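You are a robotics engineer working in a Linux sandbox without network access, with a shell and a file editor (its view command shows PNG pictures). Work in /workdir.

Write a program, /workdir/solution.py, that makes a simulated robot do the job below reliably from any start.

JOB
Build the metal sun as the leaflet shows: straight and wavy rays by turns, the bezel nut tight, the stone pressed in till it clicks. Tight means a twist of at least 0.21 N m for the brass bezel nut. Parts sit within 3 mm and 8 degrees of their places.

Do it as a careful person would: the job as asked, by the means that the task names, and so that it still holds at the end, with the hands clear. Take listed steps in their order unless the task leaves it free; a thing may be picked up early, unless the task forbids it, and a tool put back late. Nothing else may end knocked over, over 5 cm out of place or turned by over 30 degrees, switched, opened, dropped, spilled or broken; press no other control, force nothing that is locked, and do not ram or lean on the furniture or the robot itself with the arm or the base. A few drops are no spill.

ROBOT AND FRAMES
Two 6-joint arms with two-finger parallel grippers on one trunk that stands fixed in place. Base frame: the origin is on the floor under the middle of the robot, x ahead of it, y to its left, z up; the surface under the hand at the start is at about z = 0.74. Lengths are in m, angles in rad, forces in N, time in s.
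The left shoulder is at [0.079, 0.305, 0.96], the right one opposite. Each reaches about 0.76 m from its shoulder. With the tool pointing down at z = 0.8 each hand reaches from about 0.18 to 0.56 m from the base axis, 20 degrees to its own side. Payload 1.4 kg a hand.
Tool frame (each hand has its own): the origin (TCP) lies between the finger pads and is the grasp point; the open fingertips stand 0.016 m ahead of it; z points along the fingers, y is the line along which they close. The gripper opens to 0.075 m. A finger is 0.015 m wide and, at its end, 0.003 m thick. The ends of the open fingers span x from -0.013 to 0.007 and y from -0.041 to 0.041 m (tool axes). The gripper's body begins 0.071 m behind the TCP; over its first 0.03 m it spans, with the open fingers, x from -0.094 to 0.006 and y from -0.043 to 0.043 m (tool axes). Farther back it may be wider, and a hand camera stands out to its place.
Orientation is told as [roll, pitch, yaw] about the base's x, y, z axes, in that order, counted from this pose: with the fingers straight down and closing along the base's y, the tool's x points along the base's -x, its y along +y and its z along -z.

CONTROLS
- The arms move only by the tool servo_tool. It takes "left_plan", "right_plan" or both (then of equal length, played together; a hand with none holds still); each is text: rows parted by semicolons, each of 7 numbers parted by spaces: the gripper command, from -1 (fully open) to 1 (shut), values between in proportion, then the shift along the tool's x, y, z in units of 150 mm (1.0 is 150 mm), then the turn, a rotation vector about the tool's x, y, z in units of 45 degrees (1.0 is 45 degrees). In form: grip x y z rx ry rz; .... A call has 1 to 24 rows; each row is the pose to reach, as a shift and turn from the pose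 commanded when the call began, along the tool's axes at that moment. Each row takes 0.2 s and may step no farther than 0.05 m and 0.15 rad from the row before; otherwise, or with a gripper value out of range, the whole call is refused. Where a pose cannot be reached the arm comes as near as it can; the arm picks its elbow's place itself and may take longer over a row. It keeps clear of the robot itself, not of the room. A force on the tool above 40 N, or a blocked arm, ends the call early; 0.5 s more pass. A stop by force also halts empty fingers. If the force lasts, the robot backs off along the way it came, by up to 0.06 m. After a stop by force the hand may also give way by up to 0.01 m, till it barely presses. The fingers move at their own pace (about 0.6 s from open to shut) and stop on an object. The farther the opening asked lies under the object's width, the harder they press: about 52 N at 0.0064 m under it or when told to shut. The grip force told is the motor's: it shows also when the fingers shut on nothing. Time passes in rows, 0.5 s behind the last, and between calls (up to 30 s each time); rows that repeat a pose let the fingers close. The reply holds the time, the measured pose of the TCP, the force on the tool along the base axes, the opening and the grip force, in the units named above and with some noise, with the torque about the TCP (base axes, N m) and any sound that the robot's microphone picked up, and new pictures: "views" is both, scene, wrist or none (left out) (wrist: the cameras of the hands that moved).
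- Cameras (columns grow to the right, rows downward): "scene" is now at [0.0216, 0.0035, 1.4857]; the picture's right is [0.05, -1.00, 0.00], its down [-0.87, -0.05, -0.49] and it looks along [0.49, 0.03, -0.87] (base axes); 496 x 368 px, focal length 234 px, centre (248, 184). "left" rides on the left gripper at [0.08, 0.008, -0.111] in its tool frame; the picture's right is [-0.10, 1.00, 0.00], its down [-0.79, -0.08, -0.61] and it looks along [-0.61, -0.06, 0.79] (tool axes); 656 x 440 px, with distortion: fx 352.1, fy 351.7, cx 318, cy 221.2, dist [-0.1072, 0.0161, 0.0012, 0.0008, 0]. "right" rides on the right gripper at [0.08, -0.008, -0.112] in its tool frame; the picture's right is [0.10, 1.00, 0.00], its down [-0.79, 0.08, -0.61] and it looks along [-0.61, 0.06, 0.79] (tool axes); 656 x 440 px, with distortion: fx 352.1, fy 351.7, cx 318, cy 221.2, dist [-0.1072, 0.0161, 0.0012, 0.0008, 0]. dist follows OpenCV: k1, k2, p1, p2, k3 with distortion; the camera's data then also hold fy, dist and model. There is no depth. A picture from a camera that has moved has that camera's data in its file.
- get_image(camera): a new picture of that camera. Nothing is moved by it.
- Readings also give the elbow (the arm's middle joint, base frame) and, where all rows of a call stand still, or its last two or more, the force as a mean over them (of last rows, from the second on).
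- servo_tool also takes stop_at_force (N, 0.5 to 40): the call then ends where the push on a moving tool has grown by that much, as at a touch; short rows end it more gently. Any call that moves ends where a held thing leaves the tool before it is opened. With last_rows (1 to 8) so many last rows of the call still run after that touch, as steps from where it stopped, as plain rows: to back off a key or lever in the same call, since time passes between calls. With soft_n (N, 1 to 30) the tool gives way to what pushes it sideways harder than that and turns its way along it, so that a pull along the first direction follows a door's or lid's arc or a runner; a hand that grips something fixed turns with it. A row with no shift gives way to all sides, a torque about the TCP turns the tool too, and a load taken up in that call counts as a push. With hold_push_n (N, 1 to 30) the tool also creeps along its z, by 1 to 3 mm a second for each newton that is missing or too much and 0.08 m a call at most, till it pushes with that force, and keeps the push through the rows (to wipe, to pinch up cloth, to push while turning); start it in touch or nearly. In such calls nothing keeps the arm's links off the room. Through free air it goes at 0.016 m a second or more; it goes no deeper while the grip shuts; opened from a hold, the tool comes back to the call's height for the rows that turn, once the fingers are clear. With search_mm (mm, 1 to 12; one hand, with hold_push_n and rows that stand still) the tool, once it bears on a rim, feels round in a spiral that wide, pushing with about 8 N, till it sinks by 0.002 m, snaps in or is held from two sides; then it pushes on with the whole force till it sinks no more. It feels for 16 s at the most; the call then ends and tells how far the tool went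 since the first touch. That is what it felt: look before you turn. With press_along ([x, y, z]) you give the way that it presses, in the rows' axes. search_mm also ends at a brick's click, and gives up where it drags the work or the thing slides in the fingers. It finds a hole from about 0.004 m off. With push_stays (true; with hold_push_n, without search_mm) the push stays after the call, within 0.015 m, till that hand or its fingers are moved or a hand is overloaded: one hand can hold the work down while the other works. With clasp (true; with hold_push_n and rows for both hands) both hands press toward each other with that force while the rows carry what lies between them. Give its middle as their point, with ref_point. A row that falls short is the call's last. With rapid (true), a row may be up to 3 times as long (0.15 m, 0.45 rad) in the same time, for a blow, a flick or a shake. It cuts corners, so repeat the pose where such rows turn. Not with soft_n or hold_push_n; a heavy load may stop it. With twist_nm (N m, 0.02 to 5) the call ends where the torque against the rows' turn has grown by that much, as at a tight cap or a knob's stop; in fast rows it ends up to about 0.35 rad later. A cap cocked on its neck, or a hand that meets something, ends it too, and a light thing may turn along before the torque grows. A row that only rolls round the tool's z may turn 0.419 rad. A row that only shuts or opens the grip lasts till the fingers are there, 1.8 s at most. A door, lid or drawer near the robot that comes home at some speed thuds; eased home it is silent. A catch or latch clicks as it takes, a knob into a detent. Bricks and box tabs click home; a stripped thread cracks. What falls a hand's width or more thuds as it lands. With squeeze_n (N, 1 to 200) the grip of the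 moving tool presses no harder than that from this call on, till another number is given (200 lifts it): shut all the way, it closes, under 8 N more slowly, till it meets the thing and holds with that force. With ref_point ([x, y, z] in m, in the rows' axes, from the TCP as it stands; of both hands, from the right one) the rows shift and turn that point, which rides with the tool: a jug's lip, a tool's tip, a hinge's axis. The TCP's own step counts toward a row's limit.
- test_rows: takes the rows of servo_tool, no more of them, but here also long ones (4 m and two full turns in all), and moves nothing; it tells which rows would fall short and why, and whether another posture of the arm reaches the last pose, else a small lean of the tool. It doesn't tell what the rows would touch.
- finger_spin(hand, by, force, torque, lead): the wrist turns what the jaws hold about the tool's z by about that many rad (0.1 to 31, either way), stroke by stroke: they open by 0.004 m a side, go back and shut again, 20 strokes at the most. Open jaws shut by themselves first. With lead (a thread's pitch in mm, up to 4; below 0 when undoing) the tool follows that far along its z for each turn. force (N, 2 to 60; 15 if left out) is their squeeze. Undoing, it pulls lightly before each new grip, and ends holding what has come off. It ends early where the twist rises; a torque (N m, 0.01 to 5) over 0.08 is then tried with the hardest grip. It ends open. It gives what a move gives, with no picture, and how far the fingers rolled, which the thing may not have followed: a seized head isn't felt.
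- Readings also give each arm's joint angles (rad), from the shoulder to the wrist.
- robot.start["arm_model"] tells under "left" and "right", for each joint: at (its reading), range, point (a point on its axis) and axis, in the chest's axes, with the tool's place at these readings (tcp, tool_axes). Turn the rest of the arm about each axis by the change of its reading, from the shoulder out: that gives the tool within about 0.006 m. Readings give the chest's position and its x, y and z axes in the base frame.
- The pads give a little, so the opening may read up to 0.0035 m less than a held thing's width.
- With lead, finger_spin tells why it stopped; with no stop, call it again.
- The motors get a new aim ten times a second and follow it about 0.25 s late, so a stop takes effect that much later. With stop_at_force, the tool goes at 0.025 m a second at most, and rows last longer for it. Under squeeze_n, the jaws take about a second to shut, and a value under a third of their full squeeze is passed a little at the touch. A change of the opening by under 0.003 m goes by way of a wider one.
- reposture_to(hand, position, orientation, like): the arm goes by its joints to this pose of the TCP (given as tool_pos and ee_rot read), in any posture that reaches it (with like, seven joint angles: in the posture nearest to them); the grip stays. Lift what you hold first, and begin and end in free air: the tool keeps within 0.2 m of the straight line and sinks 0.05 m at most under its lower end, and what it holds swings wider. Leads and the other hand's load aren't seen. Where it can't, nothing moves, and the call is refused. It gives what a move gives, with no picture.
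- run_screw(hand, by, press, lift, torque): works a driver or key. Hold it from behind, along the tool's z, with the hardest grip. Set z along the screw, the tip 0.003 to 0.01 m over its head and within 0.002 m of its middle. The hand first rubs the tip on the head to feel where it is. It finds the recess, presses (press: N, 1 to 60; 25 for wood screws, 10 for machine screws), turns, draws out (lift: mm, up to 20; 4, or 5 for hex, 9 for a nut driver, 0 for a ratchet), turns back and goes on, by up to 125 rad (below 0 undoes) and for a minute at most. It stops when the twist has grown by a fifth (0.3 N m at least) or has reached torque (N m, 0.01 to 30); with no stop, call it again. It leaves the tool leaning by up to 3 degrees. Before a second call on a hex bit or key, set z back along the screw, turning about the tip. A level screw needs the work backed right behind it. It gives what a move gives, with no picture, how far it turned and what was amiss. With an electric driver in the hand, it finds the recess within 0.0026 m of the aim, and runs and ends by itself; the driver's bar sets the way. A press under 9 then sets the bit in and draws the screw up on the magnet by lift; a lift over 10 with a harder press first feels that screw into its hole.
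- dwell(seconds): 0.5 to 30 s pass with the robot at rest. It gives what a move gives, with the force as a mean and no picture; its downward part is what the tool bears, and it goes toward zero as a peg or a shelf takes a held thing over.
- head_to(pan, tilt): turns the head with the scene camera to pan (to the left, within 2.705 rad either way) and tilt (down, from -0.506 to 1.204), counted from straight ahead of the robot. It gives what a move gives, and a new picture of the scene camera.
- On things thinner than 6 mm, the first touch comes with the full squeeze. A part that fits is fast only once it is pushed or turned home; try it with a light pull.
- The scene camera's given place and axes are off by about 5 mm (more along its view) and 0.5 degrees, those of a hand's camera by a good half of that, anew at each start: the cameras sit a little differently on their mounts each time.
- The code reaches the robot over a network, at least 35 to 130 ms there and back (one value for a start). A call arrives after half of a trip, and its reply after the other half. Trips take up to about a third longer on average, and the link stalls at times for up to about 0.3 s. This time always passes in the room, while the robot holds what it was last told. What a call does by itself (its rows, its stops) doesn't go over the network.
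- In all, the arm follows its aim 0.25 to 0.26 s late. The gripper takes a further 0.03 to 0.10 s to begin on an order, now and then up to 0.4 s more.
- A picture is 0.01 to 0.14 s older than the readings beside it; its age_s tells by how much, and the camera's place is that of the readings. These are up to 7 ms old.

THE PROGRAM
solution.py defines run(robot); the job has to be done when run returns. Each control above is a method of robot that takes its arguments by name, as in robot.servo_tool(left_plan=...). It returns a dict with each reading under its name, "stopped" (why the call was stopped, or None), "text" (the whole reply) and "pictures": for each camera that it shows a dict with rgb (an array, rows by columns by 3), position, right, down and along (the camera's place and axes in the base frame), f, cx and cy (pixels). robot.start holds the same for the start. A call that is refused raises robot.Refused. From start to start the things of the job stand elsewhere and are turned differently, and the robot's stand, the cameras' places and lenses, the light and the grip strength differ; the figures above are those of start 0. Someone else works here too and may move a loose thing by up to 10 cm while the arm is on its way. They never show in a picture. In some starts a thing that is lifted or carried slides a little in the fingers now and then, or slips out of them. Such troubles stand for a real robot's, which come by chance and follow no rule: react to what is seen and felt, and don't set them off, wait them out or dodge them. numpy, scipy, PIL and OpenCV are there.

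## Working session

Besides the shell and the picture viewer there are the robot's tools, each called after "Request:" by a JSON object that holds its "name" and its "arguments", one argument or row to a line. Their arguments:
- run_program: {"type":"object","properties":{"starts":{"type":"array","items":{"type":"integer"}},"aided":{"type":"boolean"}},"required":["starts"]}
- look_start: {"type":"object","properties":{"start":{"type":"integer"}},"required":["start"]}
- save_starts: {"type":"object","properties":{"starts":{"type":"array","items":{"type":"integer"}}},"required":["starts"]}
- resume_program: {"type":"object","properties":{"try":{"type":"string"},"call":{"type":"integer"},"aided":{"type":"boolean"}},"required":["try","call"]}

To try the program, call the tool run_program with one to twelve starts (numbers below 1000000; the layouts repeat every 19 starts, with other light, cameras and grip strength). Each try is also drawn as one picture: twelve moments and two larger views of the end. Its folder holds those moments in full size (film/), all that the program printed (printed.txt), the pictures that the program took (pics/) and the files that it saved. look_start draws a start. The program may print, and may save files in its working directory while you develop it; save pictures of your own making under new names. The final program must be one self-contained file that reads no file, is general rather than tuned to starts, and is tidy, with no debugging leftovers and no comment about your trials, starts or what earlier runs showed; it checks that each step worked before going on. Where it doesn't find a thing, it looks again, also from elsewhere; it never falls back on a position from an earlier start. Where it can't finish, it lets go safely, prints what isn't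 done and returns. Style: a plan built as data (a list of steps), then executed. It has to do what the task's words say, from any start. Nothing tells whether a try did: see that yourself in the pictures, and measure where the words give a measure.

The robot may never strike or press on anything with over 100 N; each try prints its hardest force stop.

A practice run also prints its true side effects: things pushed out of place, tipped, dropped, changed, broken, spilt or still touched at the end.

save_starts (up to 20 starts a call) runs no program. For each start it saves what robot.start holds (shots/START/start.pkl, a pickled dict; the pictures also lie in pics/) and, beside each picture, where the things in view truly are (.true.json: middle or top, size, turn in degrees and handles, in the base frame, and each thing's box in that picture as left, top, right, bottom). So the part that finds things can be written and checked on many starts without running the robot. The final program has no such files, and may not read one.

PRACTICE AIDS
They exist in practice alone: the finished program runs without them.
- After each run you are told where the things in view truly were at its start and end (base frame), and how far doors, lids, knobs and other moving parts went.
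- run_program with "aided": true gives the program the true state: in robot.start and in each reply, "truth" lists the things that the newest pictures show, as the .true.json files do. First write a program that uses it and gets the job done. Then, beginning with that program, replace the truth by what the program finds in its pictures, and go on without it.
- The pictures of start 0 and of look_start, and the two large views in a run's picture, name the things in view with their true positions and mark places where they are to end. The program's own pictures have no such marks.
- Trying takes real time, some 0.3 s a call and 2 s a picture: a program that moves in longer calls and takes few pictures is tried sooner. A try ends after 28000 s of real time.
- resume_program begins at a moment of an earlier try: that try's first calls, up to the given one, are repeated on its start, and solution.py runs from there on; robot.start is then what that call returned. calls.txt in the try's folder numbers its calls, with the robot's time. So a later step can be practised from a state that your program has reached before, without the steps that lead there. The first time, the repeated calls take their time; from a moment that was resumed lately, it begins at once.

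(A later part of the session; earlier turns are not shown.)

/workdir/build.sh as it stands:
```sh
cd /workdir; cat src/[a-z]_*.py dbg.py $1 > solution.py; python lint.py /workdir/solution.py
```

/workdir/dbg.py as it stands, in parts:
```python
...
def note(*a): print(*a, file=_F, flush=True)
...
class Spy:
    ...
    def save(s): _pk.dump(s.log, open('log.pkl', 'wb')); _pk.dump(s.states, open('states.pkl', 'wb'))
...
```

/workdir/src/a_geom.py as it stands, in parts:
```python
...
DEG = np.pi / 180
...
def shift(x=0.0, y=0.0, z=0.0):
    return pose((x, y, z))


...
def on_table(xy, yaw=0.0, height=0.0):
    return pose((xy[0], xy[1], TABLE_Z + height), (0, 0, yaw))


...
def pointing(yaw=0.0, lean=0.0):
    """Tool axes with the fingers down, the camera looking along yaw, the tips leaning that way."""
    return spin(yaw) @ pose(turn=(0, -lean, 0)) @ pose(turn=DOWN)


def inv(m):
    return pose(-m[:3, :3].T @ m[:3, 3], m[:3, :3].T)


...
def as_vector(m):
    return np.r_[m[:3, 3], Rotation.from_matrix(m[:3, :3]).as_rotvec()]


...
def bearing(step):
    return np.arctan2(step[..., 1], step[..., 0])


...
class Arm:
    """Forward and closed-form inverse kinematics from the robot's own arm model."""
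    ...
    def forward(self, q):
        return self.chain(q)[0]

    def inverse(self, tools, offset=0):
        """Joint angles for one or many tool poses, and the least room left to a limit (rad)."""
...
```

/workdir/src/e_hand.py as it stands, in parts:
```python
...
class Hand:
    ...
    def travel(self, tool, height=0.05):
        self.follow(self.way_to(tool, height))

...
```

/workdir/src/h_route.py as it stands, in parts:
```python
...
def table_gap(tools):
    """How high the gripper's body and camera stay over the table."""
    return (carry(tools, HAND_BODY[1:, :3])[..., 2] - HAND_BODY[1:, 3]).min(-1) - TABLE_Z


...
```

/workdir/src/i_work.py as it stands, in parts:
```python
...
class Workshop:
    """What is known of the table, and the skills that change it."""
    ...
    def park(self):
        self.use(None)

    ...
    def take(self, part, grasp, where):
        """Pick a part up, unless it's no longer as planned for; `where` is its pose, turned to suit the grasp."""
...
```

```bash
cd /workdir && grep -n -B2 "out of reach" runs/020_start14/dbg.txt | cut -c1-230 | head -30; python - <<'E'
import pickle,numpy as np
from lib import *
L=pickle.load(open('/workdir/runs/020_start14/log.pkl','rb'))
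S=L[0][2]; arm=Arm(S['arm_model']['right'],S['chest position']); print(arm.points)
for i in range(1,len(L)):
    n,k,r=L[i]
    if 'right_plan' in k and i>378: q=np.array(r['right_joint angles'])[Arm.JOINTS]; print(i,len(k['right_plan'].split(';')),q,r['right_tool_pos'],r['right_elbow'],any('out of reach' in a for a in r))
E
```

```text
359-measure astray nut [ 380.  -168.2  754.2   86.3  -42.   -39.2] 0.15
360-TROUBLE the bezel nut isn't where it should be
361:# 395 servo_tool None {'right hand out of reach, approached as far as the arm can': "row 12 (row 12: the arm would meet the robot's body; short by 0.022 m and 0.087 rad)"}
--
363-   TRUE nut [0.37, -0.181, 0.756] 127.0 tilt 93 [0.735, 0.776]
364-===== recover 396
365:# 397 servo_tool None {'right hand out of reach, approached as far as the arm can': "row 1 (row 1: the arm would meet the robot's body; short by 0.024 m and 0.122 rad)"}
--
367-survey 10 [-8.6  0.6] ['nut']
368-# pic 401
369:# 402 servo_tool None {'right hand out of reach, approached as far as the arm can': "row 3 (row 3: the arm would meet the robot's body; short by 0.031 m and 0.105 rad)"}
370-# pic 404
371-astray? nut []
372:# 405 servo_tool None {'right hand out of reach, approached as far as the arm can': "row 6 (row 6: the arm would meet the robot's body; short by 0.008 m and 0.052 rad)"}
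373-# pic 406
374:# 407 servo_tool None {'right hand out of reach, approached as far as the arm can': "row 1 (row 1: the arm would meet the robot's body; short by 0.031 m and 0.14 rad)"}
375:# 408 servo_tool None {'right hand out of reach, approached as far as the arm can': "row 11 (row 11: the arm can't take that pose from this posture; short by 0.011 m and 0.087 rad)"}
376-# pic 409
377-astray? nut []
378:# 410 servo_tool None {'right hand out of reach, approached as far as the arm can': "row 6 (row 6: the arm would meet the robot's body; short by 0.017 m and 0.087 rad)"}
[[ 0.06  -0.3    0.919]
 [ 0.08  -0.3    0.96 ]
 [ 0.08  -0.3    1.224]
 [ 0.325 -0.3    1.284]
 [ 0.399 -0.3    1.324]
 [ 0.434 -0.3    1.284]]
379 1 [ 0.429  0.518  1.782  0.862  1.614 -0.487] [0.3712, -0.1883, 0.8324] [0.1969, -0.2369, 1.1892] False
381 15 [0.274 0.525 1.841 0.798 1.618 0.845] [0.3726, -0.1863, 0.814] [0.2067, -0.2589, 1.188] False
383 14 [ 0.288  0.223  2.611 -0.417  1.335 -0.253] [0.3745, -0.1777, 0.7956] [0.135, -0.2781, 1.217] False
385 18 [-0.867 -0.213  2.145  1.241  1.611  0.04 ] [0.1616, -0.4274, 0.9486] [0.0371, -0.2731, 1.2182] False
388 24 [ 0.41   0.421  1.902  0.846  1.614 -0.644] [0.3542, -0.2087, 0.84] [0.1768, -0.2491, 1.2011] False
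389 3 [ 0.456  0.483  1.838  0.84   1.614 -0.759] [0.3696, -0.1903, 0.8322] [0.1881, -0.2371, 1.1941] False
391 17 [0.271 0.52  1.848 0.796 1.616 0.852] [0.372, -0.1874, 0.8146] [0.2059, -0.26, 1.1892] False
393 13 [ 0.29   0.213  2.625 -0.424  1.347 -0.237] [0.3714, -0.1794, 0.7957] [0.133, -0.2779, 1.2179] False
395 18 [-0.157 -0.407  2.471  0.756  1.569  0.141] [0.2529, -0.3241, 0.8976] [-0.0231, -0.2872, 1.2029] True
397 12 [-0.159 -0.407  2.471  0.757  1.569  0.14 ] [0.2528, -0.3244, 0.8977] [-0.0231, -0.2872, 1.2029] True
399 24 [ 1.026  0.527  1.976  0.443  1.916 -0.878] [0.3232, -0.0359, 0.8071] [0.1389, -0.1691, 1.1881] False
400 4 [ 1.065  0.634  1.848  0.525  1.93  -1.066] [0.3278, -0.012, 0.7992] [0.145, -0.1461, 1.1731] False
402 24 [ 1.276  0.771  1.81   0.398  2.082 -1.148] [0.2871, 0.0484, 0.774] [0.1189, -0.1049, 1.149] True
403 18 [ 1.079  1.121  0.878  1.068  2.094 -0.021] [0.3599, 0.0812, 0.8078] [0.1819, -0.0728, 1.075] False
405 21 [ 1.3    0.983  1.48   0.546  2.143 -0.564] [0.2806, 0.0852, 0.7499] [0.124, -0.0691, 1.107] True
407 24 [ 1.3    0.981  1.48   0.546  2.143 -0.564] [0.2806, 0.0854, 0.75] [0.124, -0.0691, 1.107] True
408 13 [1.037 1.398 0.304 1.363 2.063 0.155] [0.3794, 0.0973, 0.8067] [0.2032, -0.0589, 1.0048] True
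410 24 [ 1.311  1.25   0.981  0.81   2.15  -0.325] [0.2828, 0.138, 0.7322] [0.129, -0.039, 1.0431] True
411 1 [ 1.312  1.25   0.981  0.81   2.15  -0.325] [0.2824, 0.1381, 0.7321] [0.129, -0.039, 1.0431] False
```

```bash
cd /workdir && cat > xa.py <<'E'
def run(robot):
    robot=Spy(robot); shop=Workshop(robot); rng=np.random.default_rng(1); out=[]
    try:
        shop.park(); h=shop.hands[0]
        h.travel(on_table((.38,.25),0,.16)@pointing())
        while len(out)<900:
            xy=np.array([rng.uniform(.12,.42),rng.uniform(-.2,.6)]); o=bearing(xy-h.arm.base)
            T=on_table(xy,o+rng.uniform(-2,2)*(rng.random()<.7),rng.choice([0,.03,.06,.12,.2])+.01)@pointing(0,rng.choice([0,0,12,24,33,45,60,-20,-40,-60])*DEG)@shift(z=-.016)
            q,room=h.arm.inverse(T)
            if room<.03 or table_gap(T)<0: continue
            path=np.linspace(h.aim,q,9)[1:]; A=inv(h.arm.forward(h.aim))
            plan="; ".join(" ".join("%.5f"%v for v in (-1,*(as_vector(A@h.arm.forward(p))/([.15]*3+[np.pi/4]*3)))) for p in path)
            try: r=robot.r.test_rows(left_plan=plan)['text']
            except robot.Refused as e: r='REFUSED '+str(e)
            out.append((path,r))
        _pk.dump(out,open('out.pkl','wb'))
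        # resync test
        def state(tag): note(tag,h.aim.round(3),h.q.round(3),(h.q-h.aim).round(3))
        state('before')
        r=h.take(robot.servo_tool(left_plan="; ".join("-1 %f 0 0 0 0 0"%(-.3*i) for i in range(1,9)))); state('beyond'); note(r['text'])
        r=h.take(robot.reposture_to(hand='left',position=r['left_tool_pos'],orientation=r['left_ee_rot'],like=r['left_joint angles'])); q0=h.q; note(r['text']); state('repostured')
        h.aim=np.array(robot.log[-2][2]['left_joint angles'])[Arm.JOINTS]
        for xy in (.38,.25),(.3,.1),(.45,.4):
            h.travel(on_table(xy,0,.14)@pointing()); state('after')
        h.travel(on_table((.45,.3),0,.14)@pointing())
        r=h.take(robot.servo_tool(left_plan="; ".join("-1 %f 0 0 0 0 0"%(-.02*i) for i in range(1,9)),stop_at_force=.5)); state('force'); note(r['text']); h.aim=h.q
        for xy in (.38,.25),(.3,.1),(.45,.4):
            h.travel(on_table(xy,0,.14)@pointing()); state('after')
    finally: robot.save()
E
sh build.sh xa.py
```

```text
(no output)
```

Request:
{"name": "run_program", "arguments": {
  "starts": [0],
  "aided": true
}}

```text
start 0: the program ran to its end; ended at 105 s after 913 calls; force stops 0; side effects: none; picture: runs/021_start0/film.png
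truly, at the start (base frame, m): sun hub middle [0.376, -0.014, 0.754], turned -94.0 degrees; straight brass ray middle [0.403, 0.302, 0.745], turned 90.0 degrees; wavy copper ray middle [0.457, -0.265, 0.745], turned -83.0 degrees; straight brass ray middle [0.385, -0.243, 0.745], turned -91.0 degrees; wavy copper ray middle [0.41, 0.126, 0.745], turned -173.0 degrees; straight brass ray middle [0.57, -0.011, 0.745], turned -114.0 degrees; wavy copper ray middle [0.306, -0.234, 0.745], turned -67.0 degrees; straight brass ray middle [0.61, -0.128, 0.745], turned -112.0 degrees; wavy copper ray middle [0.585, 0.107, 0.745], turned 6.0 degrees; straight brass ray middle [0.454, -0.023, 0.745], turned -88.0 degrees; wavy copper ray middle [0.379, -0.143, 0.745], turned 29.0 degrees; copper face plate middle [0.467, 0.47, 0.747], turned 27.0 degrees; brass bezel nut middle [0.447, -0.344, 0.748], turned -73.0 degrees; turquoise centre stone middle [0.395, -0.454, 0.748], turned 55.0 degrees; polish tin middle [0.42, 0.675, 0.748], turned -98.0 degrees
truly, at the end (base frame, m): sun hub middle [0.376, -0.014, 0.754], turned -94.0 degrees; straight brass ray middle [0.403, 0.302, 0.745], turned 90.0 degrees; wavy copper ray middle [0.457, -0.265, 0.745], turned -83.0 degrees; straight brass ray middle [0.385, -0.243, 0.745], turned -91.0 degrees; wavy copper ray middle [0.41, 0.126, 0.745], turned -173.0 degrees; straight brass ray middle [0.57, -0.011, 0.745], turned -114.0 degrees; wavy copper ray middle [0.306, -0.234, 0.745], turned -67.0 degrees; straight brass ray middle [0.61, -0.128, 0.745], turned -112.0 degrees; wavy copper ray middle [0.585, 0.107, 0.745], turned 6.0 degrees; straight brass ray middle [0.454, -0.023, 0.745], turned -88.0 degrees; wavy copper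 ray middle [0.379, -0.143, 0.745], turned 29.0 degrees; copper face plate middle [0.467, 0.47, 0.747], turned 27.0 degrees; brass bezel nut middle [0.447, -0.344, 0.748], turned -73.0 degrees; turquoise centre stone middle [0.395, -0.454, 0.748], turned 55.0 degrees; polish tin middle [0.42, 0.675, 0.748], turned -98.0 degrees; teal mailer lid flap middle [0.45, 0.783, 0.741], turned to -0.0 degrees (shut 90.0, open 0.0)
truly, parts that move: teal mailer lid flap turns from 90 (shut) to 0 (open) degrees: -0 at the start, -0 to -0 on the way, -0 at the end
```

```bash
cd /workdir && ls && wc -l src/*.py && cat runs/021_start0/dbg.txt | head -50 && cat xa.py
```

```text
__pycache__
build.sh
dbg.py
devlib.py
e1.py
e2.py
e3.py
e4.py
e5.py
f1.py
f2.py
f3.py
f4.py
f5.py
f6.py
f7.py
f8.py
f9.py
fit0.py
hubfits.pkl
kin.py
lf.sh
lg.sh
lib.py
lint.py
mksnap.py
mont.py
obs006.pkl
pics
pv.py
replay.py
runs
shapefit.py
shots
solution.py
src
src_018
start0
straight_obs.pkl
sub.py
t1.py
t2.py
t3.py
t4.py
t4b.py
t5.py
ta.py
tb.py
tc.py
td.py
te.py
tf.py
tg.py
th.py
ti.py
tj.py
tk.py
tl.py
truth.py
truth_all.txt
v
vis0.py
wavy_obs.pkl
x1.py
x2.py
x3.py
x4.py
x5.py
x6.py
x7.py
x8.py
x9.py
xa.py
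  172 src/a_geom.py
  197 src/b_shapes.py
  217 src/c_vision.py
   67 src/d_calib.py
  178 src/e_hand.py
  110 src/f_see.py
  109 src/g_table.py
  254 src/h_route.py
  549 src/i_work.py
   58 src/z_plan.py
 1911 total
before [0.14  0.415 1.654 1.091 1.561 0.129] [0.136 0.4   1.67  1.075 1.559 0.134] [-0.004 -0.015  0.016 -0.016 -0.002  0.005]
# 4 servo_tool None {'left hand out of reach, approached as far as the arm can': 'row 4 (row 4: joint 4 at its end (1 is at the shoulder); short by 0.048 m and 0.0 rad)'}
beyond [0.14  0.415 1.654 1.091 1.561 0.129] [0.112 1.066 0.541 1.532 1.559 0.106] [-0.028  0.651 -1.113  0.441 -0.002 -0.023]
clock: 87.5
left_tool_pos: [0.5113, 0.2429, 0.8986]
left_ee_rot: [-0.012, -0.002, -0.005]
left_force: [-5.6, 1.0, -1.3]
left_moment: [-0.02, -0.05, 0.06]
left_gripper_width: 0.0749
left_gripper_force: 0.0
left_joint angles: [0.112, 1.066, 0.0, 0.541, 1.532, 1.559, 0.106]
left_elbow: [0.31, 0.2719, 1.088]
left hand out of reach, approached as far as the arm can: row 4 (row 4: joint 4 at its end (1 is at the shoulder); short by 0.048 m and 0.0 rad)
right_tool_pos: [0.167, -0.4304, 0.9469]
right_ee_rot: [-0.009, 0.016, -0.873]
right_force: [0.0, 0.2, 0.8]
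right_moment: [0.03, 0.01, -0.01]
right_gripper_width: 0.0749
right_gripper_force: 0.1
right_joint angles: [-0.876, -0.204, 0.0, 2.143, 1.22, 1.58, -0.003]
right_elbow: [0.038, -0.2741, 1.2179]
left joints allow a turn about the tool's z of: [2.094, -1.92]
chest position: [0.0001, -0.0002, 0.96]
chest axes: [[1.0, 0.0, 0.0], [0.0, 1.0, 0.0], [0.0, 0.0, 1.0]]
head pan, tilt: [0.052, 1.059]
# 5 reposture_to None {}
clock: 88.3
left_tool_pos: [0.5122, 0.2418, 0.899]
left_ee_rot: [-0.012, -0.005, -0.007]
left_force: [-0.9, 0.7, -0.5]
left_moment: [0.01, -0.04, 0.01]
left_gripper_width: 0.0749
left_gripper_force: 0.0
left_joint angles: [0.113, 1.066, 0.0, 0.538, 1.531, 1.559, 0.106]
left_elbow: [0.3089, 0.2721, 1.0881]
right_tool_pos: [0.167, -0.4304, 0.9469]
right_ee_rot: [-0.009, 0.016, -0.873]
right_force: [0.5, 0.7, 0.8]
right_moment: [0.03, 0.0, -0.01]
right_gripper_width: 0.0749
right_gripper_force: 0.1
right_joint angles: [-0.876, -0.204, 0.0, 2.143, 1.22, 1.58, -0.003]
right_elbow: [0.038, -0.2741, 1.2179]
chest position: [0.0001, -0.0002, 0.96]
chest axes: [[1.0, 0.0, 0.0], [0.0, 1.0, 0.0], [0.0, 0.0, 1.0]]
head pan, tilt: [0.052, 1.059]
repostured [0.14  0.415 1.654 1.091 1.561 0.129] [0.113 1.066 0.538 1.531 1.559 0.106] [-0.027  0.651 -1.116  0.44  -0.002 -0.023]
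after [0.14  0.409 1.721 0.994 1.581 0.143] [0.134 0.424 1.714 1.004 1.566 0.136] [-0.006  0.015 -0.007  0.01  -0.015 -0.007]
after [0.617 0.365 1.807 0.988 1.581 0.62 ] [0.62  0.349 1.822 0.981 1.573 0.616] [ 0.003 -0.016  0.015 -0.007 -0.008 -0.004]
after [-0.231  0.743  1.22   1.197  1.578 -0.234] [-0.23   0.73   1.229  1.189  1.583 -0.229] [ 0.001 -0.013  0.009 -0.008  0.005  0.005]
def run(robot):
    robot=Spy(robot); shop=Workshop(robot); rng=np.random.default_rng(1); out=[]
    try:
        shop.park(); h=shop.hands[0]
        h.travel(on_table((.38,.25),0,.16)@pointing())
        while len(out)<900:
            xy=np.array([rng.uniform(.12,.42),rng.uniform(-.2,.6)]); o=bearing(xy-h.arm.base)
            T=on_table(xy,o+rng.uniform(-2,2)*(rng.random()<.7),rng.choice([0,.03,.06,.12,.2])+.01)@pointing(0,rng.choice([0,0,12,24,33,45,60,-20,-40,-60])*DEG)@shift(z=-.016)
            q,room=h.arm.inverse(T)
            if room<.03 or table_gap(T)<0: continue
            path=np.linspace(h.aim,q,9)[1:]; A=inv(h.arm.forward(h.aim))
            plan="; ".join(" ".join("%.5f"%v for v in (-1,*(as_vector(A@h.arm.forward(p))/([.15]*3+[np.pi/4]*3)))) for p in path)
            try: r=robot.r.test_rows(left_plan=plan)['text']
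            except robot.Refused as e: r='REFUSED '+str(e)
            out.append((path,r))
        _pk.dump(out,open('out.pkl','wb'))
        # resync test
        def state(tag): note(tag,h.aim.round(3),h.q.round(3),(h.q-h.aim).round(3))
        state('before')
        r=h.take(robot.servo_tool(left_plan="; ".join("-1 %f 0 0 0 0 0"%(-.3*i) for i in range(1,9)))); state('beyond'); note(r['text'])
        r=h.take(robot.reposture_to(hand='left',position=r['left_tool_pos'],orientation=r['left_ee_rot'],like=r['left_joint angles'])); q0=h.q; note(r['text']); state('repostured')
        h.aim=np.array(robot.log[-2][2]['left_joint angles'])[Arm.JOINTS]
        for xy in (.38,.25),(.3,.1),(.45,.4):
            h.travel(on_table(xy,0,.14)@pointing()); state('after')
        h.travel(on_table((.45,.3),0,.14)@pointing())
        r=h.take(robot.servo_tool(left_plan="; ".join("-1 %f 0 0 0 0 0"%(-.02*i) for i in range(1,9)),stop_at_force=.5)); state('force'); note(r['text']); h.aim=h.q
        for xy in (.38,.25),(.3,.1),(.45,.4):
            h.travel(on_table(xy,0,.14)@pointing()); state('after')
    finally: robot.save()
```

```bash
cd /workdir && cat src/a_geom.py src/b_shapes.py
```

```text
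"""Builds the metal sun: ten rays into the hub, face plate, bezel nut and centre stone.

The head camera finds the parts roughly; the hand cameras measure them by fitting edge models.
These fits also calibrate the arms as the work goes on. The hub is first set where one arm
reaches all round it, and parts that this arm can't take are handed on over the table.
"""
import copy
import itertools
import re
from collections import Counter
from dataclasses import dataclass
from typing import Callable

import cv2
import numpy as np
from scipy import ndimage
from scipy.spatial import cKDTree
from scipy.spatial.transform import Rotation

MM = 1e-3
DEG = np.pi / 180
TABLE_Z = 0.74
SIDES = {"left": 1, "right": -1}
DOWN = np.diag([-1.0, 1.0, -1.0])


class Failure(Exception):
    """A step could not be done."""


# ---------------------------------------------------------------- poses (4 x 4 matrices)

def pose(xyz=(0, 0, 0), turn=(0, 0, 0)):
    """A pose from a position and a rotation vector or matrix."""
    m = np.eye(4)
    m[:3, :3] = turn if np.ndim(turn) == 2 else cv2.Rodrigues(np.array(turn, float))[0]
    m[:3, 3] = xyz
    return m


def shift(x=0.0, y=0.0, z=0.0):
    return pose((x, y, z))


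def spin(angle):
    return pose(turn=(0, 0, angle))


def on_table(xy, yaw=0.0, height=0.0):
    return pose((xy[0], xy[1], TABLE_Z + height), (0, 0, yaw))


def many_on_table(x, y, yaw):
    """Poses on the table for arrays that broadcast together."""
    x, y, yaw = np.broadcast_arrays(x, y, yaw)
    m = np.tile(shift(z=TABLE_Z), x.shape + (1, 1))
    m[..., 0, :] = np.stack([np.cos(yaw), -np.sin(yaw), 0 * x, x], -1)
    m[..., 1, :] = np.stack([np.sin(yaw), np.cos(yaw), 0 * x, y], -1)
    return m


def pointing(yaw=0.0, lean=0.0):
    """Tool axes with the fingers down, the camera looking along yaw, the tips leaning that way."""
    return spin(yaw) @ pose(turn=(0, -lean, 0)) @ pose(turn=DOWN)


def inv(m):
    return pose(-m[:3, :3].T @ m[:3, 3], m[:3, :3].T)


def carry(m, points):
    """Points moved by a pose, or by each of many poses."""
    if m.ndim == 2:
        return np.asarray(points) @ m[:3, :3].T + m[:3, 3]
    return np.asarray(points) @ np.swapaxes(m[..., :3, :3], -1, -2) + m[..., None, :3, 3]


def as_vector(m):
    return np.r_[m[:3, 3], Rotation.from_matrix(m[:3, :3]).as_rotvec()]


def as_pose(v):
    return pose(v[:3], v[3:])


def yaw_of(m):
    return np.arctan2(m[1, 0], m[0, 0])


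def wrap(angle, period=2 * np.pi):
    return (angle + period / 2) % period - period / 2


def heading(angle):
    return np.array([np.cos(angle), np.sin(angle)])


def bearing(step):
    return np.arctan2(step[..., 1], step[..., 0])


def levelled(m):
    """The pose with its tilt taken out."""
    return pose(m[:3, 3], (0, 0, yaw_of(m)))


def tilt_of(m):
    return np.arccos(np.clip(m[2, 2], -1, 1))


def norm(v):
    return np.linalg.norm(v, axis=-1)


# ---------------------------------------------------------------- arm kinematics

class Arm:
    """Forward and closed-form inverse kinematics from the robot's own arm model."""
    JOINTS = [0, 1, 3, 4, 5, 6]
    SQUARE = np.array([0, 0, np.pi / 2, 0, np.pi / 2, 0])

    def __init__(self, model, chest):
        self.at = np.array(model["at"])[self.JOINTS]
        self.limits = np.array(model["range"])[self.JOINTS]
        self.points = np.array(model["point"])[self.JOINTS] + chest
        self.axes = np.array(model["axis"])[self.JOINTS]
        self.axes /= norm(self.axes)[:, None]
        tool_axes = Rotation.from_matrix(np.transpose(model["tool_axes"])).as_matrix()
        self.tool = pose(np.add(model["tcp"], chest), tool_axes)
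        self.tool, self.points, self.axes = self.chain(self.SQUARE)
        self.at = self.SQUARE
        self.base = self.points[0, :2]
        self.wrist = carry(inv(self.tool), [*self.points[4, :2], self.points[5, 2]])

    def chain(self, q):
        """The tool's pose, and a point and the axis of each joint."""
        m, points, axes = np.eye(4), [], []
        for point, axis, angle in zip(self.points, self.axes, q - self.at):
            points.append(carry(m, point))
            axes.append(m[:3, :3] @ axis)
            turn = cv2.Rodrigues(axis * angle)[0]
            m = m @ pose(point - turn @ point, turn)
        return m @ self.tool, np.array(points), np.array(axes)

    def forward(self, q):
        return self.chain(q)[0]

    def inverse(self, tools, offset=0):
        """Joint angles for one or many tool poses, and the least room left to a limit (rad)."""
        tools = np.asarray(tools)
        shoulder, elbow, bend_point, swing_point = self.points[1:5, ::2]
        upper, fore = norm(elbow - shoulder), norm(bend_point - elbow)
        rise = np.arctan2(*(bend_point - elbow)[::-1])
        w = tools[..., :3, :3] @ self.wrist + tools[..., :3, 3]
        flat = w[..., :2] - self.base
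        azimuth = np.arctan2(flat[..., 1], flat[..., 0])
        c, s = np.cos(azimuth)[..., None], np.sin(azimuth)[..., None]
        out = c * tools[..., 0, :3] + s * tools[..., 1, :3]
        side = c * tools[..., 1, :3] - s * tools[..., 0, :3]
        swing = np.arcsin(np.clip(side[..., 2], -1, 1))
        pitch = np.arctan2(-tools[..., 2, 2], out[..., 2])
        roll = np.arctan2(side[..., 0], side[..., 1])
        link = swing_point[0] - bend_point[0]
        r = norm(flat) + self.base[0] - shoulder[0] - link * np.cos(pitch)
        z = w[..., 2] - shoulder[1] + link * np.sin(pitch)
        stretch = (r * r + z * z - upper ** 2 - fore ** 2) / (2 * upper * fore)
        bend = np.arccos(np.clip(stretch, -1, 0.995))
        lift = np.pi / 2 - np.arctan2(z, r) - np.arctan2(fore * np.sin(bend), upper + fore * np.cos(bend))
        q = np.stack([azimuth * self.axes[0, 2], lift, bend + rise, pitch - lift - bend - rise + np.pi / 2,
                      np.pi / 2 + swing * self.axes[4, 2], roll * self.axes[5, 0]], -1) - offset
        room = np.minimum(q - self.limits[:, 0], self.limits[:, 1] - q).min(-1)
        return q, np.minimum(room, 2.5 * (0.995 - stretch))


# ---------------------------------------------------------------- models of the parts (faces in mm)

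class Shape:
    """A mesh, with sample points along its edges."""

    def __init__(self, faces, gap=1.2 * MM):
        corners = np.concatenate([np.array(f, float) for f in faces])
        _, first, index = np.unique(corners.round(4) + 0.0, axis=0, return_index=True, return_inverse=True)
        self.corners = v = corners[first] * MM
        triangles, normals = [], {}
        for ids in np.split(index.ravel(), np.cumsum([len(f) for f in faces])[:-1]):
            ids = list(dict.fromkeys(ids))
            normal = np.cross(v[ids], np.roll(v[ids], -1, 0)).sum(0)
            if len(ids) < 3 or norm(normal) < 1e-10:
                continue
            triangles += [(ids[0], a, b) for a, b in zip(ids[1:], ids[2:])]
            for a, b in zip(ids, ids[1:] + ids[:1]):
                normals.setdefault((min(a, b), max(a, b)), []).append(normal / norm(normal))
        samples = []
        for (a, b), pair in normals.items():
            if len(pair) == 2 and pair[0] @ pair[1] < 0.9999:
                along = v[b] - v[a]
                count = max(1, round(norm(along) / gap))
                samples += [(v[a] + along * (i + 0.5) / count, along / norm(along), *pair) for i in range(count)]
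        self.points, self.tangents, self.left, self.right = np.array(samples).transpose(1, 0, 2)
        self.crease = (self.left * self.right).sum(1) < 0.85
        self.triangles = v[np.array(triangles)]

    @staticmethod
    def joined(members):
        """One shape out of (shape, pose) pairs."""
        whole = copy.copy(members[0][0])
        for name in "corners", "points", "triangles":
            setattr(whole, name, np.concatenate([carry(m, getattr(shape, name)) for shape, m in members]))
        for name in "tangents", "left", "right":
            setattr(whole, name, np.concatenate([getattr(shape, name) @ m[:3, :3].T for shape, m in members]))
        whole.crease = np.concatenate([shape.crease for shape, _ in members])
        return whole

    def hides(self, eye, points):
        """Which of the points lie behind the mesh as seen from the eye."""
        a, b, c = (self.triangles - eye).transpose(1, 0, 2)
        volume = (a * np.cross(b, c)).sum(1)
        front = volume < -1e-14
        a, b, c, volume = a[front], b[front], c[front], volume[front, None]
        u, v, w = ((points - eye) @ (np.cross(p, q) / volume).T for p, q in ((b, c), (c, a), (a, b)))
        return ((u > 0) & (v > 0) & (w > 0) & (u + v + w > 1.002)).any(1)

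    def edges_seen(self, eye):
        """Indices of the samples on outlines and creases that show from the eye."""
        left, right = (((eye - self.points) * n).sum(1) > 0 for n in (self.left, self.right))
        k = np.flatnonzero((left != right) | (self.crease & left))
        return k[~self.hides(eye, self.points[k])]


def loft(rings):
    sides = [[a[i - 1], a[i], b[i], b[i - 1]] for a, b in zip(rings, rings[1:]) for i in range(len(a))]
    return sides + [list(rings[0])[::-1], list(rings[-1])]


def turned(profile, count=40):
    t = np.arange(count) * 2 * np.pi / count
    return loft([np.c_[r * np.cos(t), r * np.sin(t), np.full(count, z)] for r, z in profile])


def hub_faces(radius=46, top=7.7, floor=2, inner=30.9, wide=6.95, narrow=5.0, chamfer=0.8, stud=3.9, tip=28.7):
    def point(k, y, z, x=None):
        return carry(spin(k * np.pi / 5), [x or np.sqrt(radius ** 2 - y ** 2), y, z])

    faces, middle = [], []
    for k in range(10):
        rings = [[point(k, -narrow - e, z), point(k, -wide - e, z, inner - e),
                  point(k, wide + e, z, inner - e), point(k, narrow + e, z)]
                 for e, z in ((0, floor), (0, top - chamfer), (chamfer, top))]
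        faces += [[a[i], a[i + 1], b[i + 1], b[i]] for a, b in zip(rings, rings[1:]) for i in range(3)]
        faces.append([point(k, 0, floor)] + rings[0][::-1])
        faces.append([point(k + 0.5, 0, top), point(k + 1, -narrow - chamfer, top),
                      point(k + 1, -wide - chamfer, top, inner - chamfer), *rings[2][2:]])
        middle += rings[2][1:3]
        for s, j in ((1, k), (-1, k + 1)):
            y = s * narrow
            faces.append([point(k + 0.5, 0, 0), point(k + 0.5, 0, top), point(j, y + s * chamfer, top),
                          point(j, y, top - chamfer), point(j, y, floor), point(j, y, 0)][::s])
            faces.append([point(j, y, 0), point(j, y, floor), point(j, 0, floor), point(j, 0, 0)][::s])
            faces.append([(0, 0, 0), point(j, 0, 0), point(j, y, 0), point(k + 0.5, 0, 0)][::-s])
    return faces + [middle] + turned([(stud, top), (stud, tip - 1), (stud - 1, tip)], 16)


def ray_faces(spine):
    """A ray along x; the origin lies under its shoulder, and its dovetail tab behind that."""
    length, rings = spine[-1][0], []
    for x, y in spine:
        half = np.interp(x, [22, length], [9, 1.28])
        ridge = np.interp(x, [3, 8, 22, length], [7.5, 10.5, 10.5, 8.3])
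        rings.append([(x, y + half, 0), (x, y + half, 7.5), (x, y, ridge), (x, y - half, 7.5), (x, y - half, 0)])
    tab = [[(x, y, 2.4), (x, y, 7.6), (x, -y, 7.6), (x, -y, 2.4)] for x, y in ((-15.25, 6.6), (0, 4.7))]
    return loft(tab)[:-1] + loft(rings)


def finger_faces():
    """The finger on the +y side with the jaws shut, in the tool frame."""
    sections = (16, 6, -5.4, 0, 3.1), (-9.7, 5.5, -30.8, 1.4, 8.1), (-58, 3, -65.7, 2.3, 31.2)
    return loft([[(front, y0, z), (back, y0, z), (back, y1, z), (front, y1, z)]
                 for z, front, back, y0, y1 in sections])


def jaws(opening):
    finger = [np.array(f) + [0, opening / 2 / MM, 0] for f in finger_faces()]
    return Shape(finger + [(f * [1, -1, 1])[::-1] for f in finger])


WAVE = [(0, 0), (3, 0), (8, 0), (12, 0.68), (16, 2.27), (19, 3.29), (22, 3.53), (25, 2.51), (29, -0.3),
        (33, -2.96), (36, -4.28), (39, -4.78), (42, -4.32), (46, -2.36), (51, 1.18), (55, 3.56), (58, 4.55),
        (61.6, 4.45)]
SHAPES = {
    "hub": Shape(hub_faces()),
    "straight": Shape(ray_faces([(0, 0), (3, 0), (8, 0), (22, 0), (71.7, 0)])),
    "wavy": Shape(ray_faces(WAVE)),
    "plate": Shape(turned([(45, 0), (45, 1.5), (21.1, 4), (21.1, 13), (4.2, 13), (4.2, 0)], 48)[:-1]),
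    "nut": Shape(turned([(15.8, 0), (15.8, 10.5), (14.7, 10.5), (14.7, 15.4), (13.1, 15.0), (13.1, 12.1)])),
    "stone": Shape(turned([(13, 0), (12.7, 10.3), (10, 12.4), (6, 14.2), (0.5, 15)])),
}
RAYS = ("straight", "wavy")
NAMES = {"hub": "hub", "straight": "straight ray", "wavy": "wavy ray", "plate": "face plate", "nut": "bezel nut",
         "stone": "stone"}
WIDTHS = {"hub": 7.8 * MM, "straight": 18 * MM, "wavy": 20 * MM, "plate": 42.2 * MM, "nut": 31.6 * MM, "stone": 26 * MM}
DISCS = {kind: np.array(discs) * MM for kind, discs in {    # what a part covers: x, y, height, radius
    "hub": [(0, 0, 8, 46), (0, 0, 29, 4)], "plate": [(0, 0, 4, 45), (0, 0, 13, 21)],
    "nut": [(0, 0, 16, 16)], "stone": [(0, 0, 15, 13)],
    "straight": [(-9, 0, 8, 8), (5, 0, 10, 10), (19, 0, 10, 10), (33, 0, 10, 8), (46, 0, 10, 7), (57, 0, 9, 6),
                 (67, 0, 9, 5)],
    "wavy": [(-9, 0, 8, 8), (5, 0, 10, 10), (19, 3, 10, 10), (33, -3, 10, 8), (45, -3, 10, 7), (56, 3, 9, 6)]}.items()}


# ---------------------------------------------------------------- the parts and their places in the sun

SUN_RADIUS = 0.12
PLACES = {"plate": shift(z=7.7 * MM), "nut": shift(z=20.7 * MM), "stone": shift(z=33 * MM)}
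THREAD, PITCH = 7 * MM, 1.25 * MM    # how far the nut runs down the stud, in all and in one turn


@dataclass(eq=False)
class Part:
    kind: str
    pose: np.ndarray = None     # in the base frame; None while it isn't known
    place: np.ndarray = None    # in the hub's frame, once it's built in
    fittings: tuple = ()        # the parts that are to be built into this one
    astray: bool = False        # it lies askew, upside down or on other parts
    last: np.ndarray = None     # where it was when it went missing

    @property
    def built(self):
        return [p for p in self.fittings if p.place is not None]

    def shape_without(self, part):
        """Its shape with what is built into it, save for one part."""
        members = [(p.shape, p.place) for p in self.built if p is not part]
        return Shape.joined([(SHAPES[self.kind], np.eye(4))] + members)

    @property
    def shape(self):
        return self.shape_without(None) if self.built else SHAPES[self.kind]

    @property
    def xy(self):
        """The middle of the part."""
        return carry(self.pose, [0.025 * (self.kind in RAYS), 0, 0])[:2]

    @property
    def discs(self):
        """What it covers: rows of x, y, top and radius."""
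        discs = DISCS[self.kind]
        top, foot = (carry(self.pose, discs[:, :3] * [1, 1, z]) for z in (1, 0))
        rise = discs[:, 3] * np.sin(tilt_of(self.pose))
        return np.c_[(top + foot)[:, :2] / 2, np.maximum(top, foot)[:, 2] + rise, discs[:, 3]]


def seat(pocket):
    """The pose of a ray in a pocket, in the hub's frame."""
    return spin(pocket * np.pi / 5) @ shift(47.3 * MM)


def pocket_of(place):
    return round(yaw_of(place) * 5 / np.pi) % 10


def proper_place(kind, place):
    return seat(pocket_of(place)) if kind in RAYS else PLACES[kind]


def sits_well(kind, place):
    """Whether a pose in the hub's frame is a place for this kind of part; the nut may be anywhere on its thread."""
    miss = inv(proper_place(kind, place)) @ place
    turn = norm(as_vector(miss)[3:]) if kind in RAYS else tilt_of(miss)
    return norm(miss[:2, 3]) < 2.6 * MM and miss[2, 3] < 2.2 * MM + THREAD * (kind == "nut") and turn < 6 * DEG
```

```bash
cd /workdir && cat src/e_hand.py
```

```text
# ---------------------------------------------------------------- hands

class Hand:
    """One arm with its gripper and camera. Poses given to it are true poses, not readings."""
    MOUNTS = {"left": pose((0.0803, 0.0077, -0.1113), (-0.496, -0.547, 1.602)),
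              "right": pose((0.0803, -0.0077, -0.1113), (-0.534, -0.484, 1.4155))}
    FULL_OPENING = 0.075
    FRICTION = np.array([4, 14, 8, 12, 10, 7]) * 1e-3   # by how much each joint trails its aim
    STIFFNESS = np.array([80, 80, 80, 40, 10, 10])      # N m for each rad beyond that

    def __init__(self, robot, side, calibration, sounds):
        self.robot, self.side, self.calibration, self.sounds = robot, side, calibration, sounds
        self.arm = Arm(robot.start["arm_model"][side], robot.start["chest position"])
        self.mount, self.mount_fits = self.MOUNTS[side], []
        self.take(robot.start)
        self.aim = self.q                         # the joint angles last commanded
        self.opening = self.FULL_OPENING          # the opening last commanded
        self.part = self.held = None              # what it holds, and that thing's pose in the tool frame
        self.gripped = self.grip_width = None     # that pose, and the opening, when the fingers closed
        self.sag = np.zeros(6)                    # by how much the joints fell short in the last descents

    def take(self, reply):
        self.reply = reply
        self.sounds += re.findall("snap|click|pop", str(reply.get("heard", "")))
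        self.q = np.array(reply[self.side + "_joint angles"])[Arm.JOINTS]
        self.width = reply[self.side + "_gripper_width"]
        return reply

    @property
    def tool(self):
        return self.calibration.tool(self, self.q)

    def room(self, tools):
        """Roughly how far (rad) the joints stay from their limits at these poses."""
        return self.arm.inverse(tools, self.calibration.state[self.calibration.slots[self.side]][:6])[1]

    def joints_for(self, tool):
        """The joint readings at which the tool truly has this pose."""
        reading = tool
        for _ in range(4):
            q = self.arm.inverse(reading)[0]
            reading = self.arm.forward(q) @ inv(self.calibration.tool(self, q)) @ tool
        q, room = self.arm.inverse(reading)
        if room < -0.08:
            raise Failure("a pose is out of the %s arm's reach" % self.side)
        return np.clip(q, *self.arm.limits.T)

    def play(self, aims, **options):
        """Send aims (joint angles) as rows. A stop that the options don't ask for is a failure, as is a slip."""
        grip = np.clip(1 - 2 * self.opening / self.FULL_OPENING, -1, 1)
        for start in range(0, len(aims), 24):
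            origin, batch = inv(self.arm.forward(self.aim)), aims[start:start + 24]
            rows = [as_vector(origin @ self.arm.forward(aim)) / ([0.15] * 3 + [np.pi / 4] * 3) for aim in batch]
            plan = "; ".join(" ".join("%.6f" % v for v in (grip, *row)) for row in rows)
            try:
                stopped = self.take(self.robot.servo_tool(**{self.side + "_plan": plan}, **options))["stopped"]
            except self.robot.Refused as refusal:
                raise Failure("the %s arm refused a move: %s" % (self.side, refusal))
            self.aim = self.q if stopped else batch[-1]
            if self.part and self.width < 0.6 * self.grip_width:
                raise Failure("the %s has slipped out of the fingers" % NAMES[self.part.kind])
            if stopped and not options:
                raise Failure("the %s arm was %s" % (self.side, stopped))
            if stopped:
                return

    def follow(self, path, **options):
        """Lead the joints along a path, each pushed on by what its friction holds it back."""
        aims, last = [self.aim], self.q
        for q in path:
            lead = np.where(np.abs(q - last) > 1e-3, np.sign(q - last) * self.FRICTION, aims[-1] - last)
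            aim = q + np.clip(lead, -self.FRICTION, self.FRICTION)
            aims.append(aim if self.arm.inverse(self.arm.forward(aim))[1] > -0.02 else q)
            last = q
        self.run(aims[1:] + aims[-1:], **options)

    def run(self, aims, **options):
        """Play aims, with rows put in where a step would be too long."""
        rows = [self.aim]
        for aim in aims:
            step = as_vector(inv(self.arm.forward(rows[-1])) @ self.arm.forward(aim))
            rows += list(np.linspace(rows[-1], aim, int(max(norm(step[:3]) / 0.046, norm(step[3:]) / 0.14)) + 2)[1:])
        self.play(rows[1:], **options)

    def line(self, first, last, step, bow=0.0):
        """Joint angles from first to last: the joints turn the tool, which keeps to a straight or bowed line."""
        start, end = (self.arm.forward(q)[:3, 3] for q in (first, last))
        aside = bow * np.r_[heading(bearing(end - start) + np.pi / 2), 0]
        count, path = int(max((norm(end - start) + 2 * abs(bow)) / step, np.abs(last - first).max() / 0.11)) + 1, []
        for t in np.arange(1, count + 1) / count:
            swept = self.arm.forward(first + t * (last - first))
            wanted = pose(start + t * (end - start) + aside * np.sin(np.pi * t), swept[:3, :3])
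            q, room = self.arm.inverse(np.linspace(wanted, swept, 9))
            path.append(q[np.argmax(np.r_[room[:-1] > 0, True])])
        return path

    def move(self, *tools, step=0.036):
        """Go through these poses, to within a few millimetres."""
        path = [self.q]
        for tool in tools:
            path += self.line(path[-1], self.joints_for(tool), step)
        self.follow(path[1:])

    def way_to(self, tool, height, bow=0.0):
        """The joints' path to a pose, with the fingertips at least this high on the way."""
        start, end = (shift(z=max(TABLE_Z + height - carry(m, [0, 0, 0.016])[2], 0)) @ m for m in (self.tool, tool))
        path = [self.q]
        if start[2, 3] > self.tool[2, 3] + 0.004 and self.room(start) > 0.02:
            path += self.line(path[-1], self.joints_for(start), 0.02)
        path += self.line(path[-1], self.joints_for(end), 0.036, bow)
        if end[2, 3] > tool[2, 3]:
            path += self.line(path[-1], self.joints_for(tool), 0.02)
        return path[1:]

    def travel(self, tool, height=0.05):
        self.follow(self.way_to(tool, height))

    def park(self):
        """Fold the arm away, out of the head camera's view of the table."""
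        rest = on_table(self.arm.base, 50 * DEG * SIDES[self.side], 0.21) @ shift(0.17) @ pointing()
        if norm(self.tool[:3, 3] - rest[:3, 3]) > 0.04:
            self.travel(rest, 0.07)

    def descend(self, tool, drop=0.012, within=1.0 * MM, tries=5):
        """Come down on a pose from above, every joint from a known side, till the readings agree with it."""
        goal, above = self.joints_for(tool), self.joints_for(shift(z=drop) @ tool)
        way = np.where(goal - above < -np.array([1, 0, 0, 0, 1, 1]), -1, 1)
        run_up = way * np.maximum(way * (goal - above), 0.008)
        for _ in range(tries):
            back = [q + self.sag - 1.5 * way * self.FRICTION for q in self.line(self.q, goal - run_up, 0.025)]
            down = [goal + self.sag + way * self.FRICTION - run_up * t for t in (1, 0.75, 0.5, 0.3, 0.12, 0, 0)]
            self.run(back + back[-1:] + down)
            short = goal - self.q
            self.sag = np.clip(self.sag + 0.8 * short - 0.55 * np.clip(short, -0.005, 0.005), -0.05, 0.05)
            miss = as_vector(inv(shift(*tool[:3, 3])) @ self.tool @ inv(pose(turn=tool[:3, :3])))
            self.note("descend", mmdeg(miss), (self.sag * 1e3).round(0))
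            if max(norm(miss[:2]), 0.5 * abs(miss[2]), 0.03 * norm(miss[3:])) < within:
                return

    def sink(self, depth):
        """Carry a descent on, straight down."""
        change, count = self.joints_for(shift(z=-depth) @ self.tool) - self.q, int(abs(depth) / 0.002) + 1
        self.play([self.aim + change * min(i / count, 1) for i in range(1, count + 2)])

    def exert(self, push, twist=0.0):
        """Strain the joints for a push straight down (N) and a clockwise twist (N m); returns the twist felt."""
        tool, points, axes = self.arm.chain(self.q)
        strain = -(np.cross(axes, tool[:3, 3] - points)[:, 2] * push + axes[:, 2] * twist) / self.STIFFNESS
        aim = self.q + strain + 0.7 * np.clip(2 * strain, -self.FRICTION, self.FRICTION)
        self.run([(self.aim + aim) / 2] + [aim] * 3)
        return self.reply[self.side + "_moment"][2]

    def screw(self, centre, angle):
        """Turn clockwise round an upright axis, bearing down lightly, till the twist rises."""
        start, axis, count = inv(shift(*centre)) @ self.tool, shift(*centre), int(angle / 0.13) + 1
        self.follow([self.joints_for(shift(z=-0.003 * min(i / 4, 1)) @ axis @ spin(-angle * i / count) @ start)
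                     for i in range(1, count + 1)], twist_nm=0.16)
        return self.reply[self.side + "_moment"][2]

    def grip(self, opening):
        self.opening, self.sag = opening, np.zeros(6)
        self.play([self.aim] * 3)

    def look(self):
        """A picture from this hand's camera, with the fingers left out of it."""
        picture = Picture(self.robot.get_image(camera=self.side)["pictures"][self.side])
        fingers = jaws(self.width)
        if self.width > 0.07 and len(self.mount_fits) < 7:
            nominal, spread = self.MOUNTS[self.side], [3 * MM] * 3 + [0.004] * 3
            fit = max((picture.fit(fingers, inv(nominal) @ shift(x), spread, (14, 10, 8, 6, 4, 3, 2, 1.5, 1.2))
                       for x in (-3 * MM, 0, 3 * MM)), key=lambda f: f.score)
            self.mount_fits.append(as_vector(inv(fit.pose) @ inv(nominal)))
            self.mount = as_pose(np.median(self.mount_fits, axis=0)) @ nominal
        picture.camera = self.tool @ self.mount
        picture.hide(fingers, inv(self.mount))
        return picture
```

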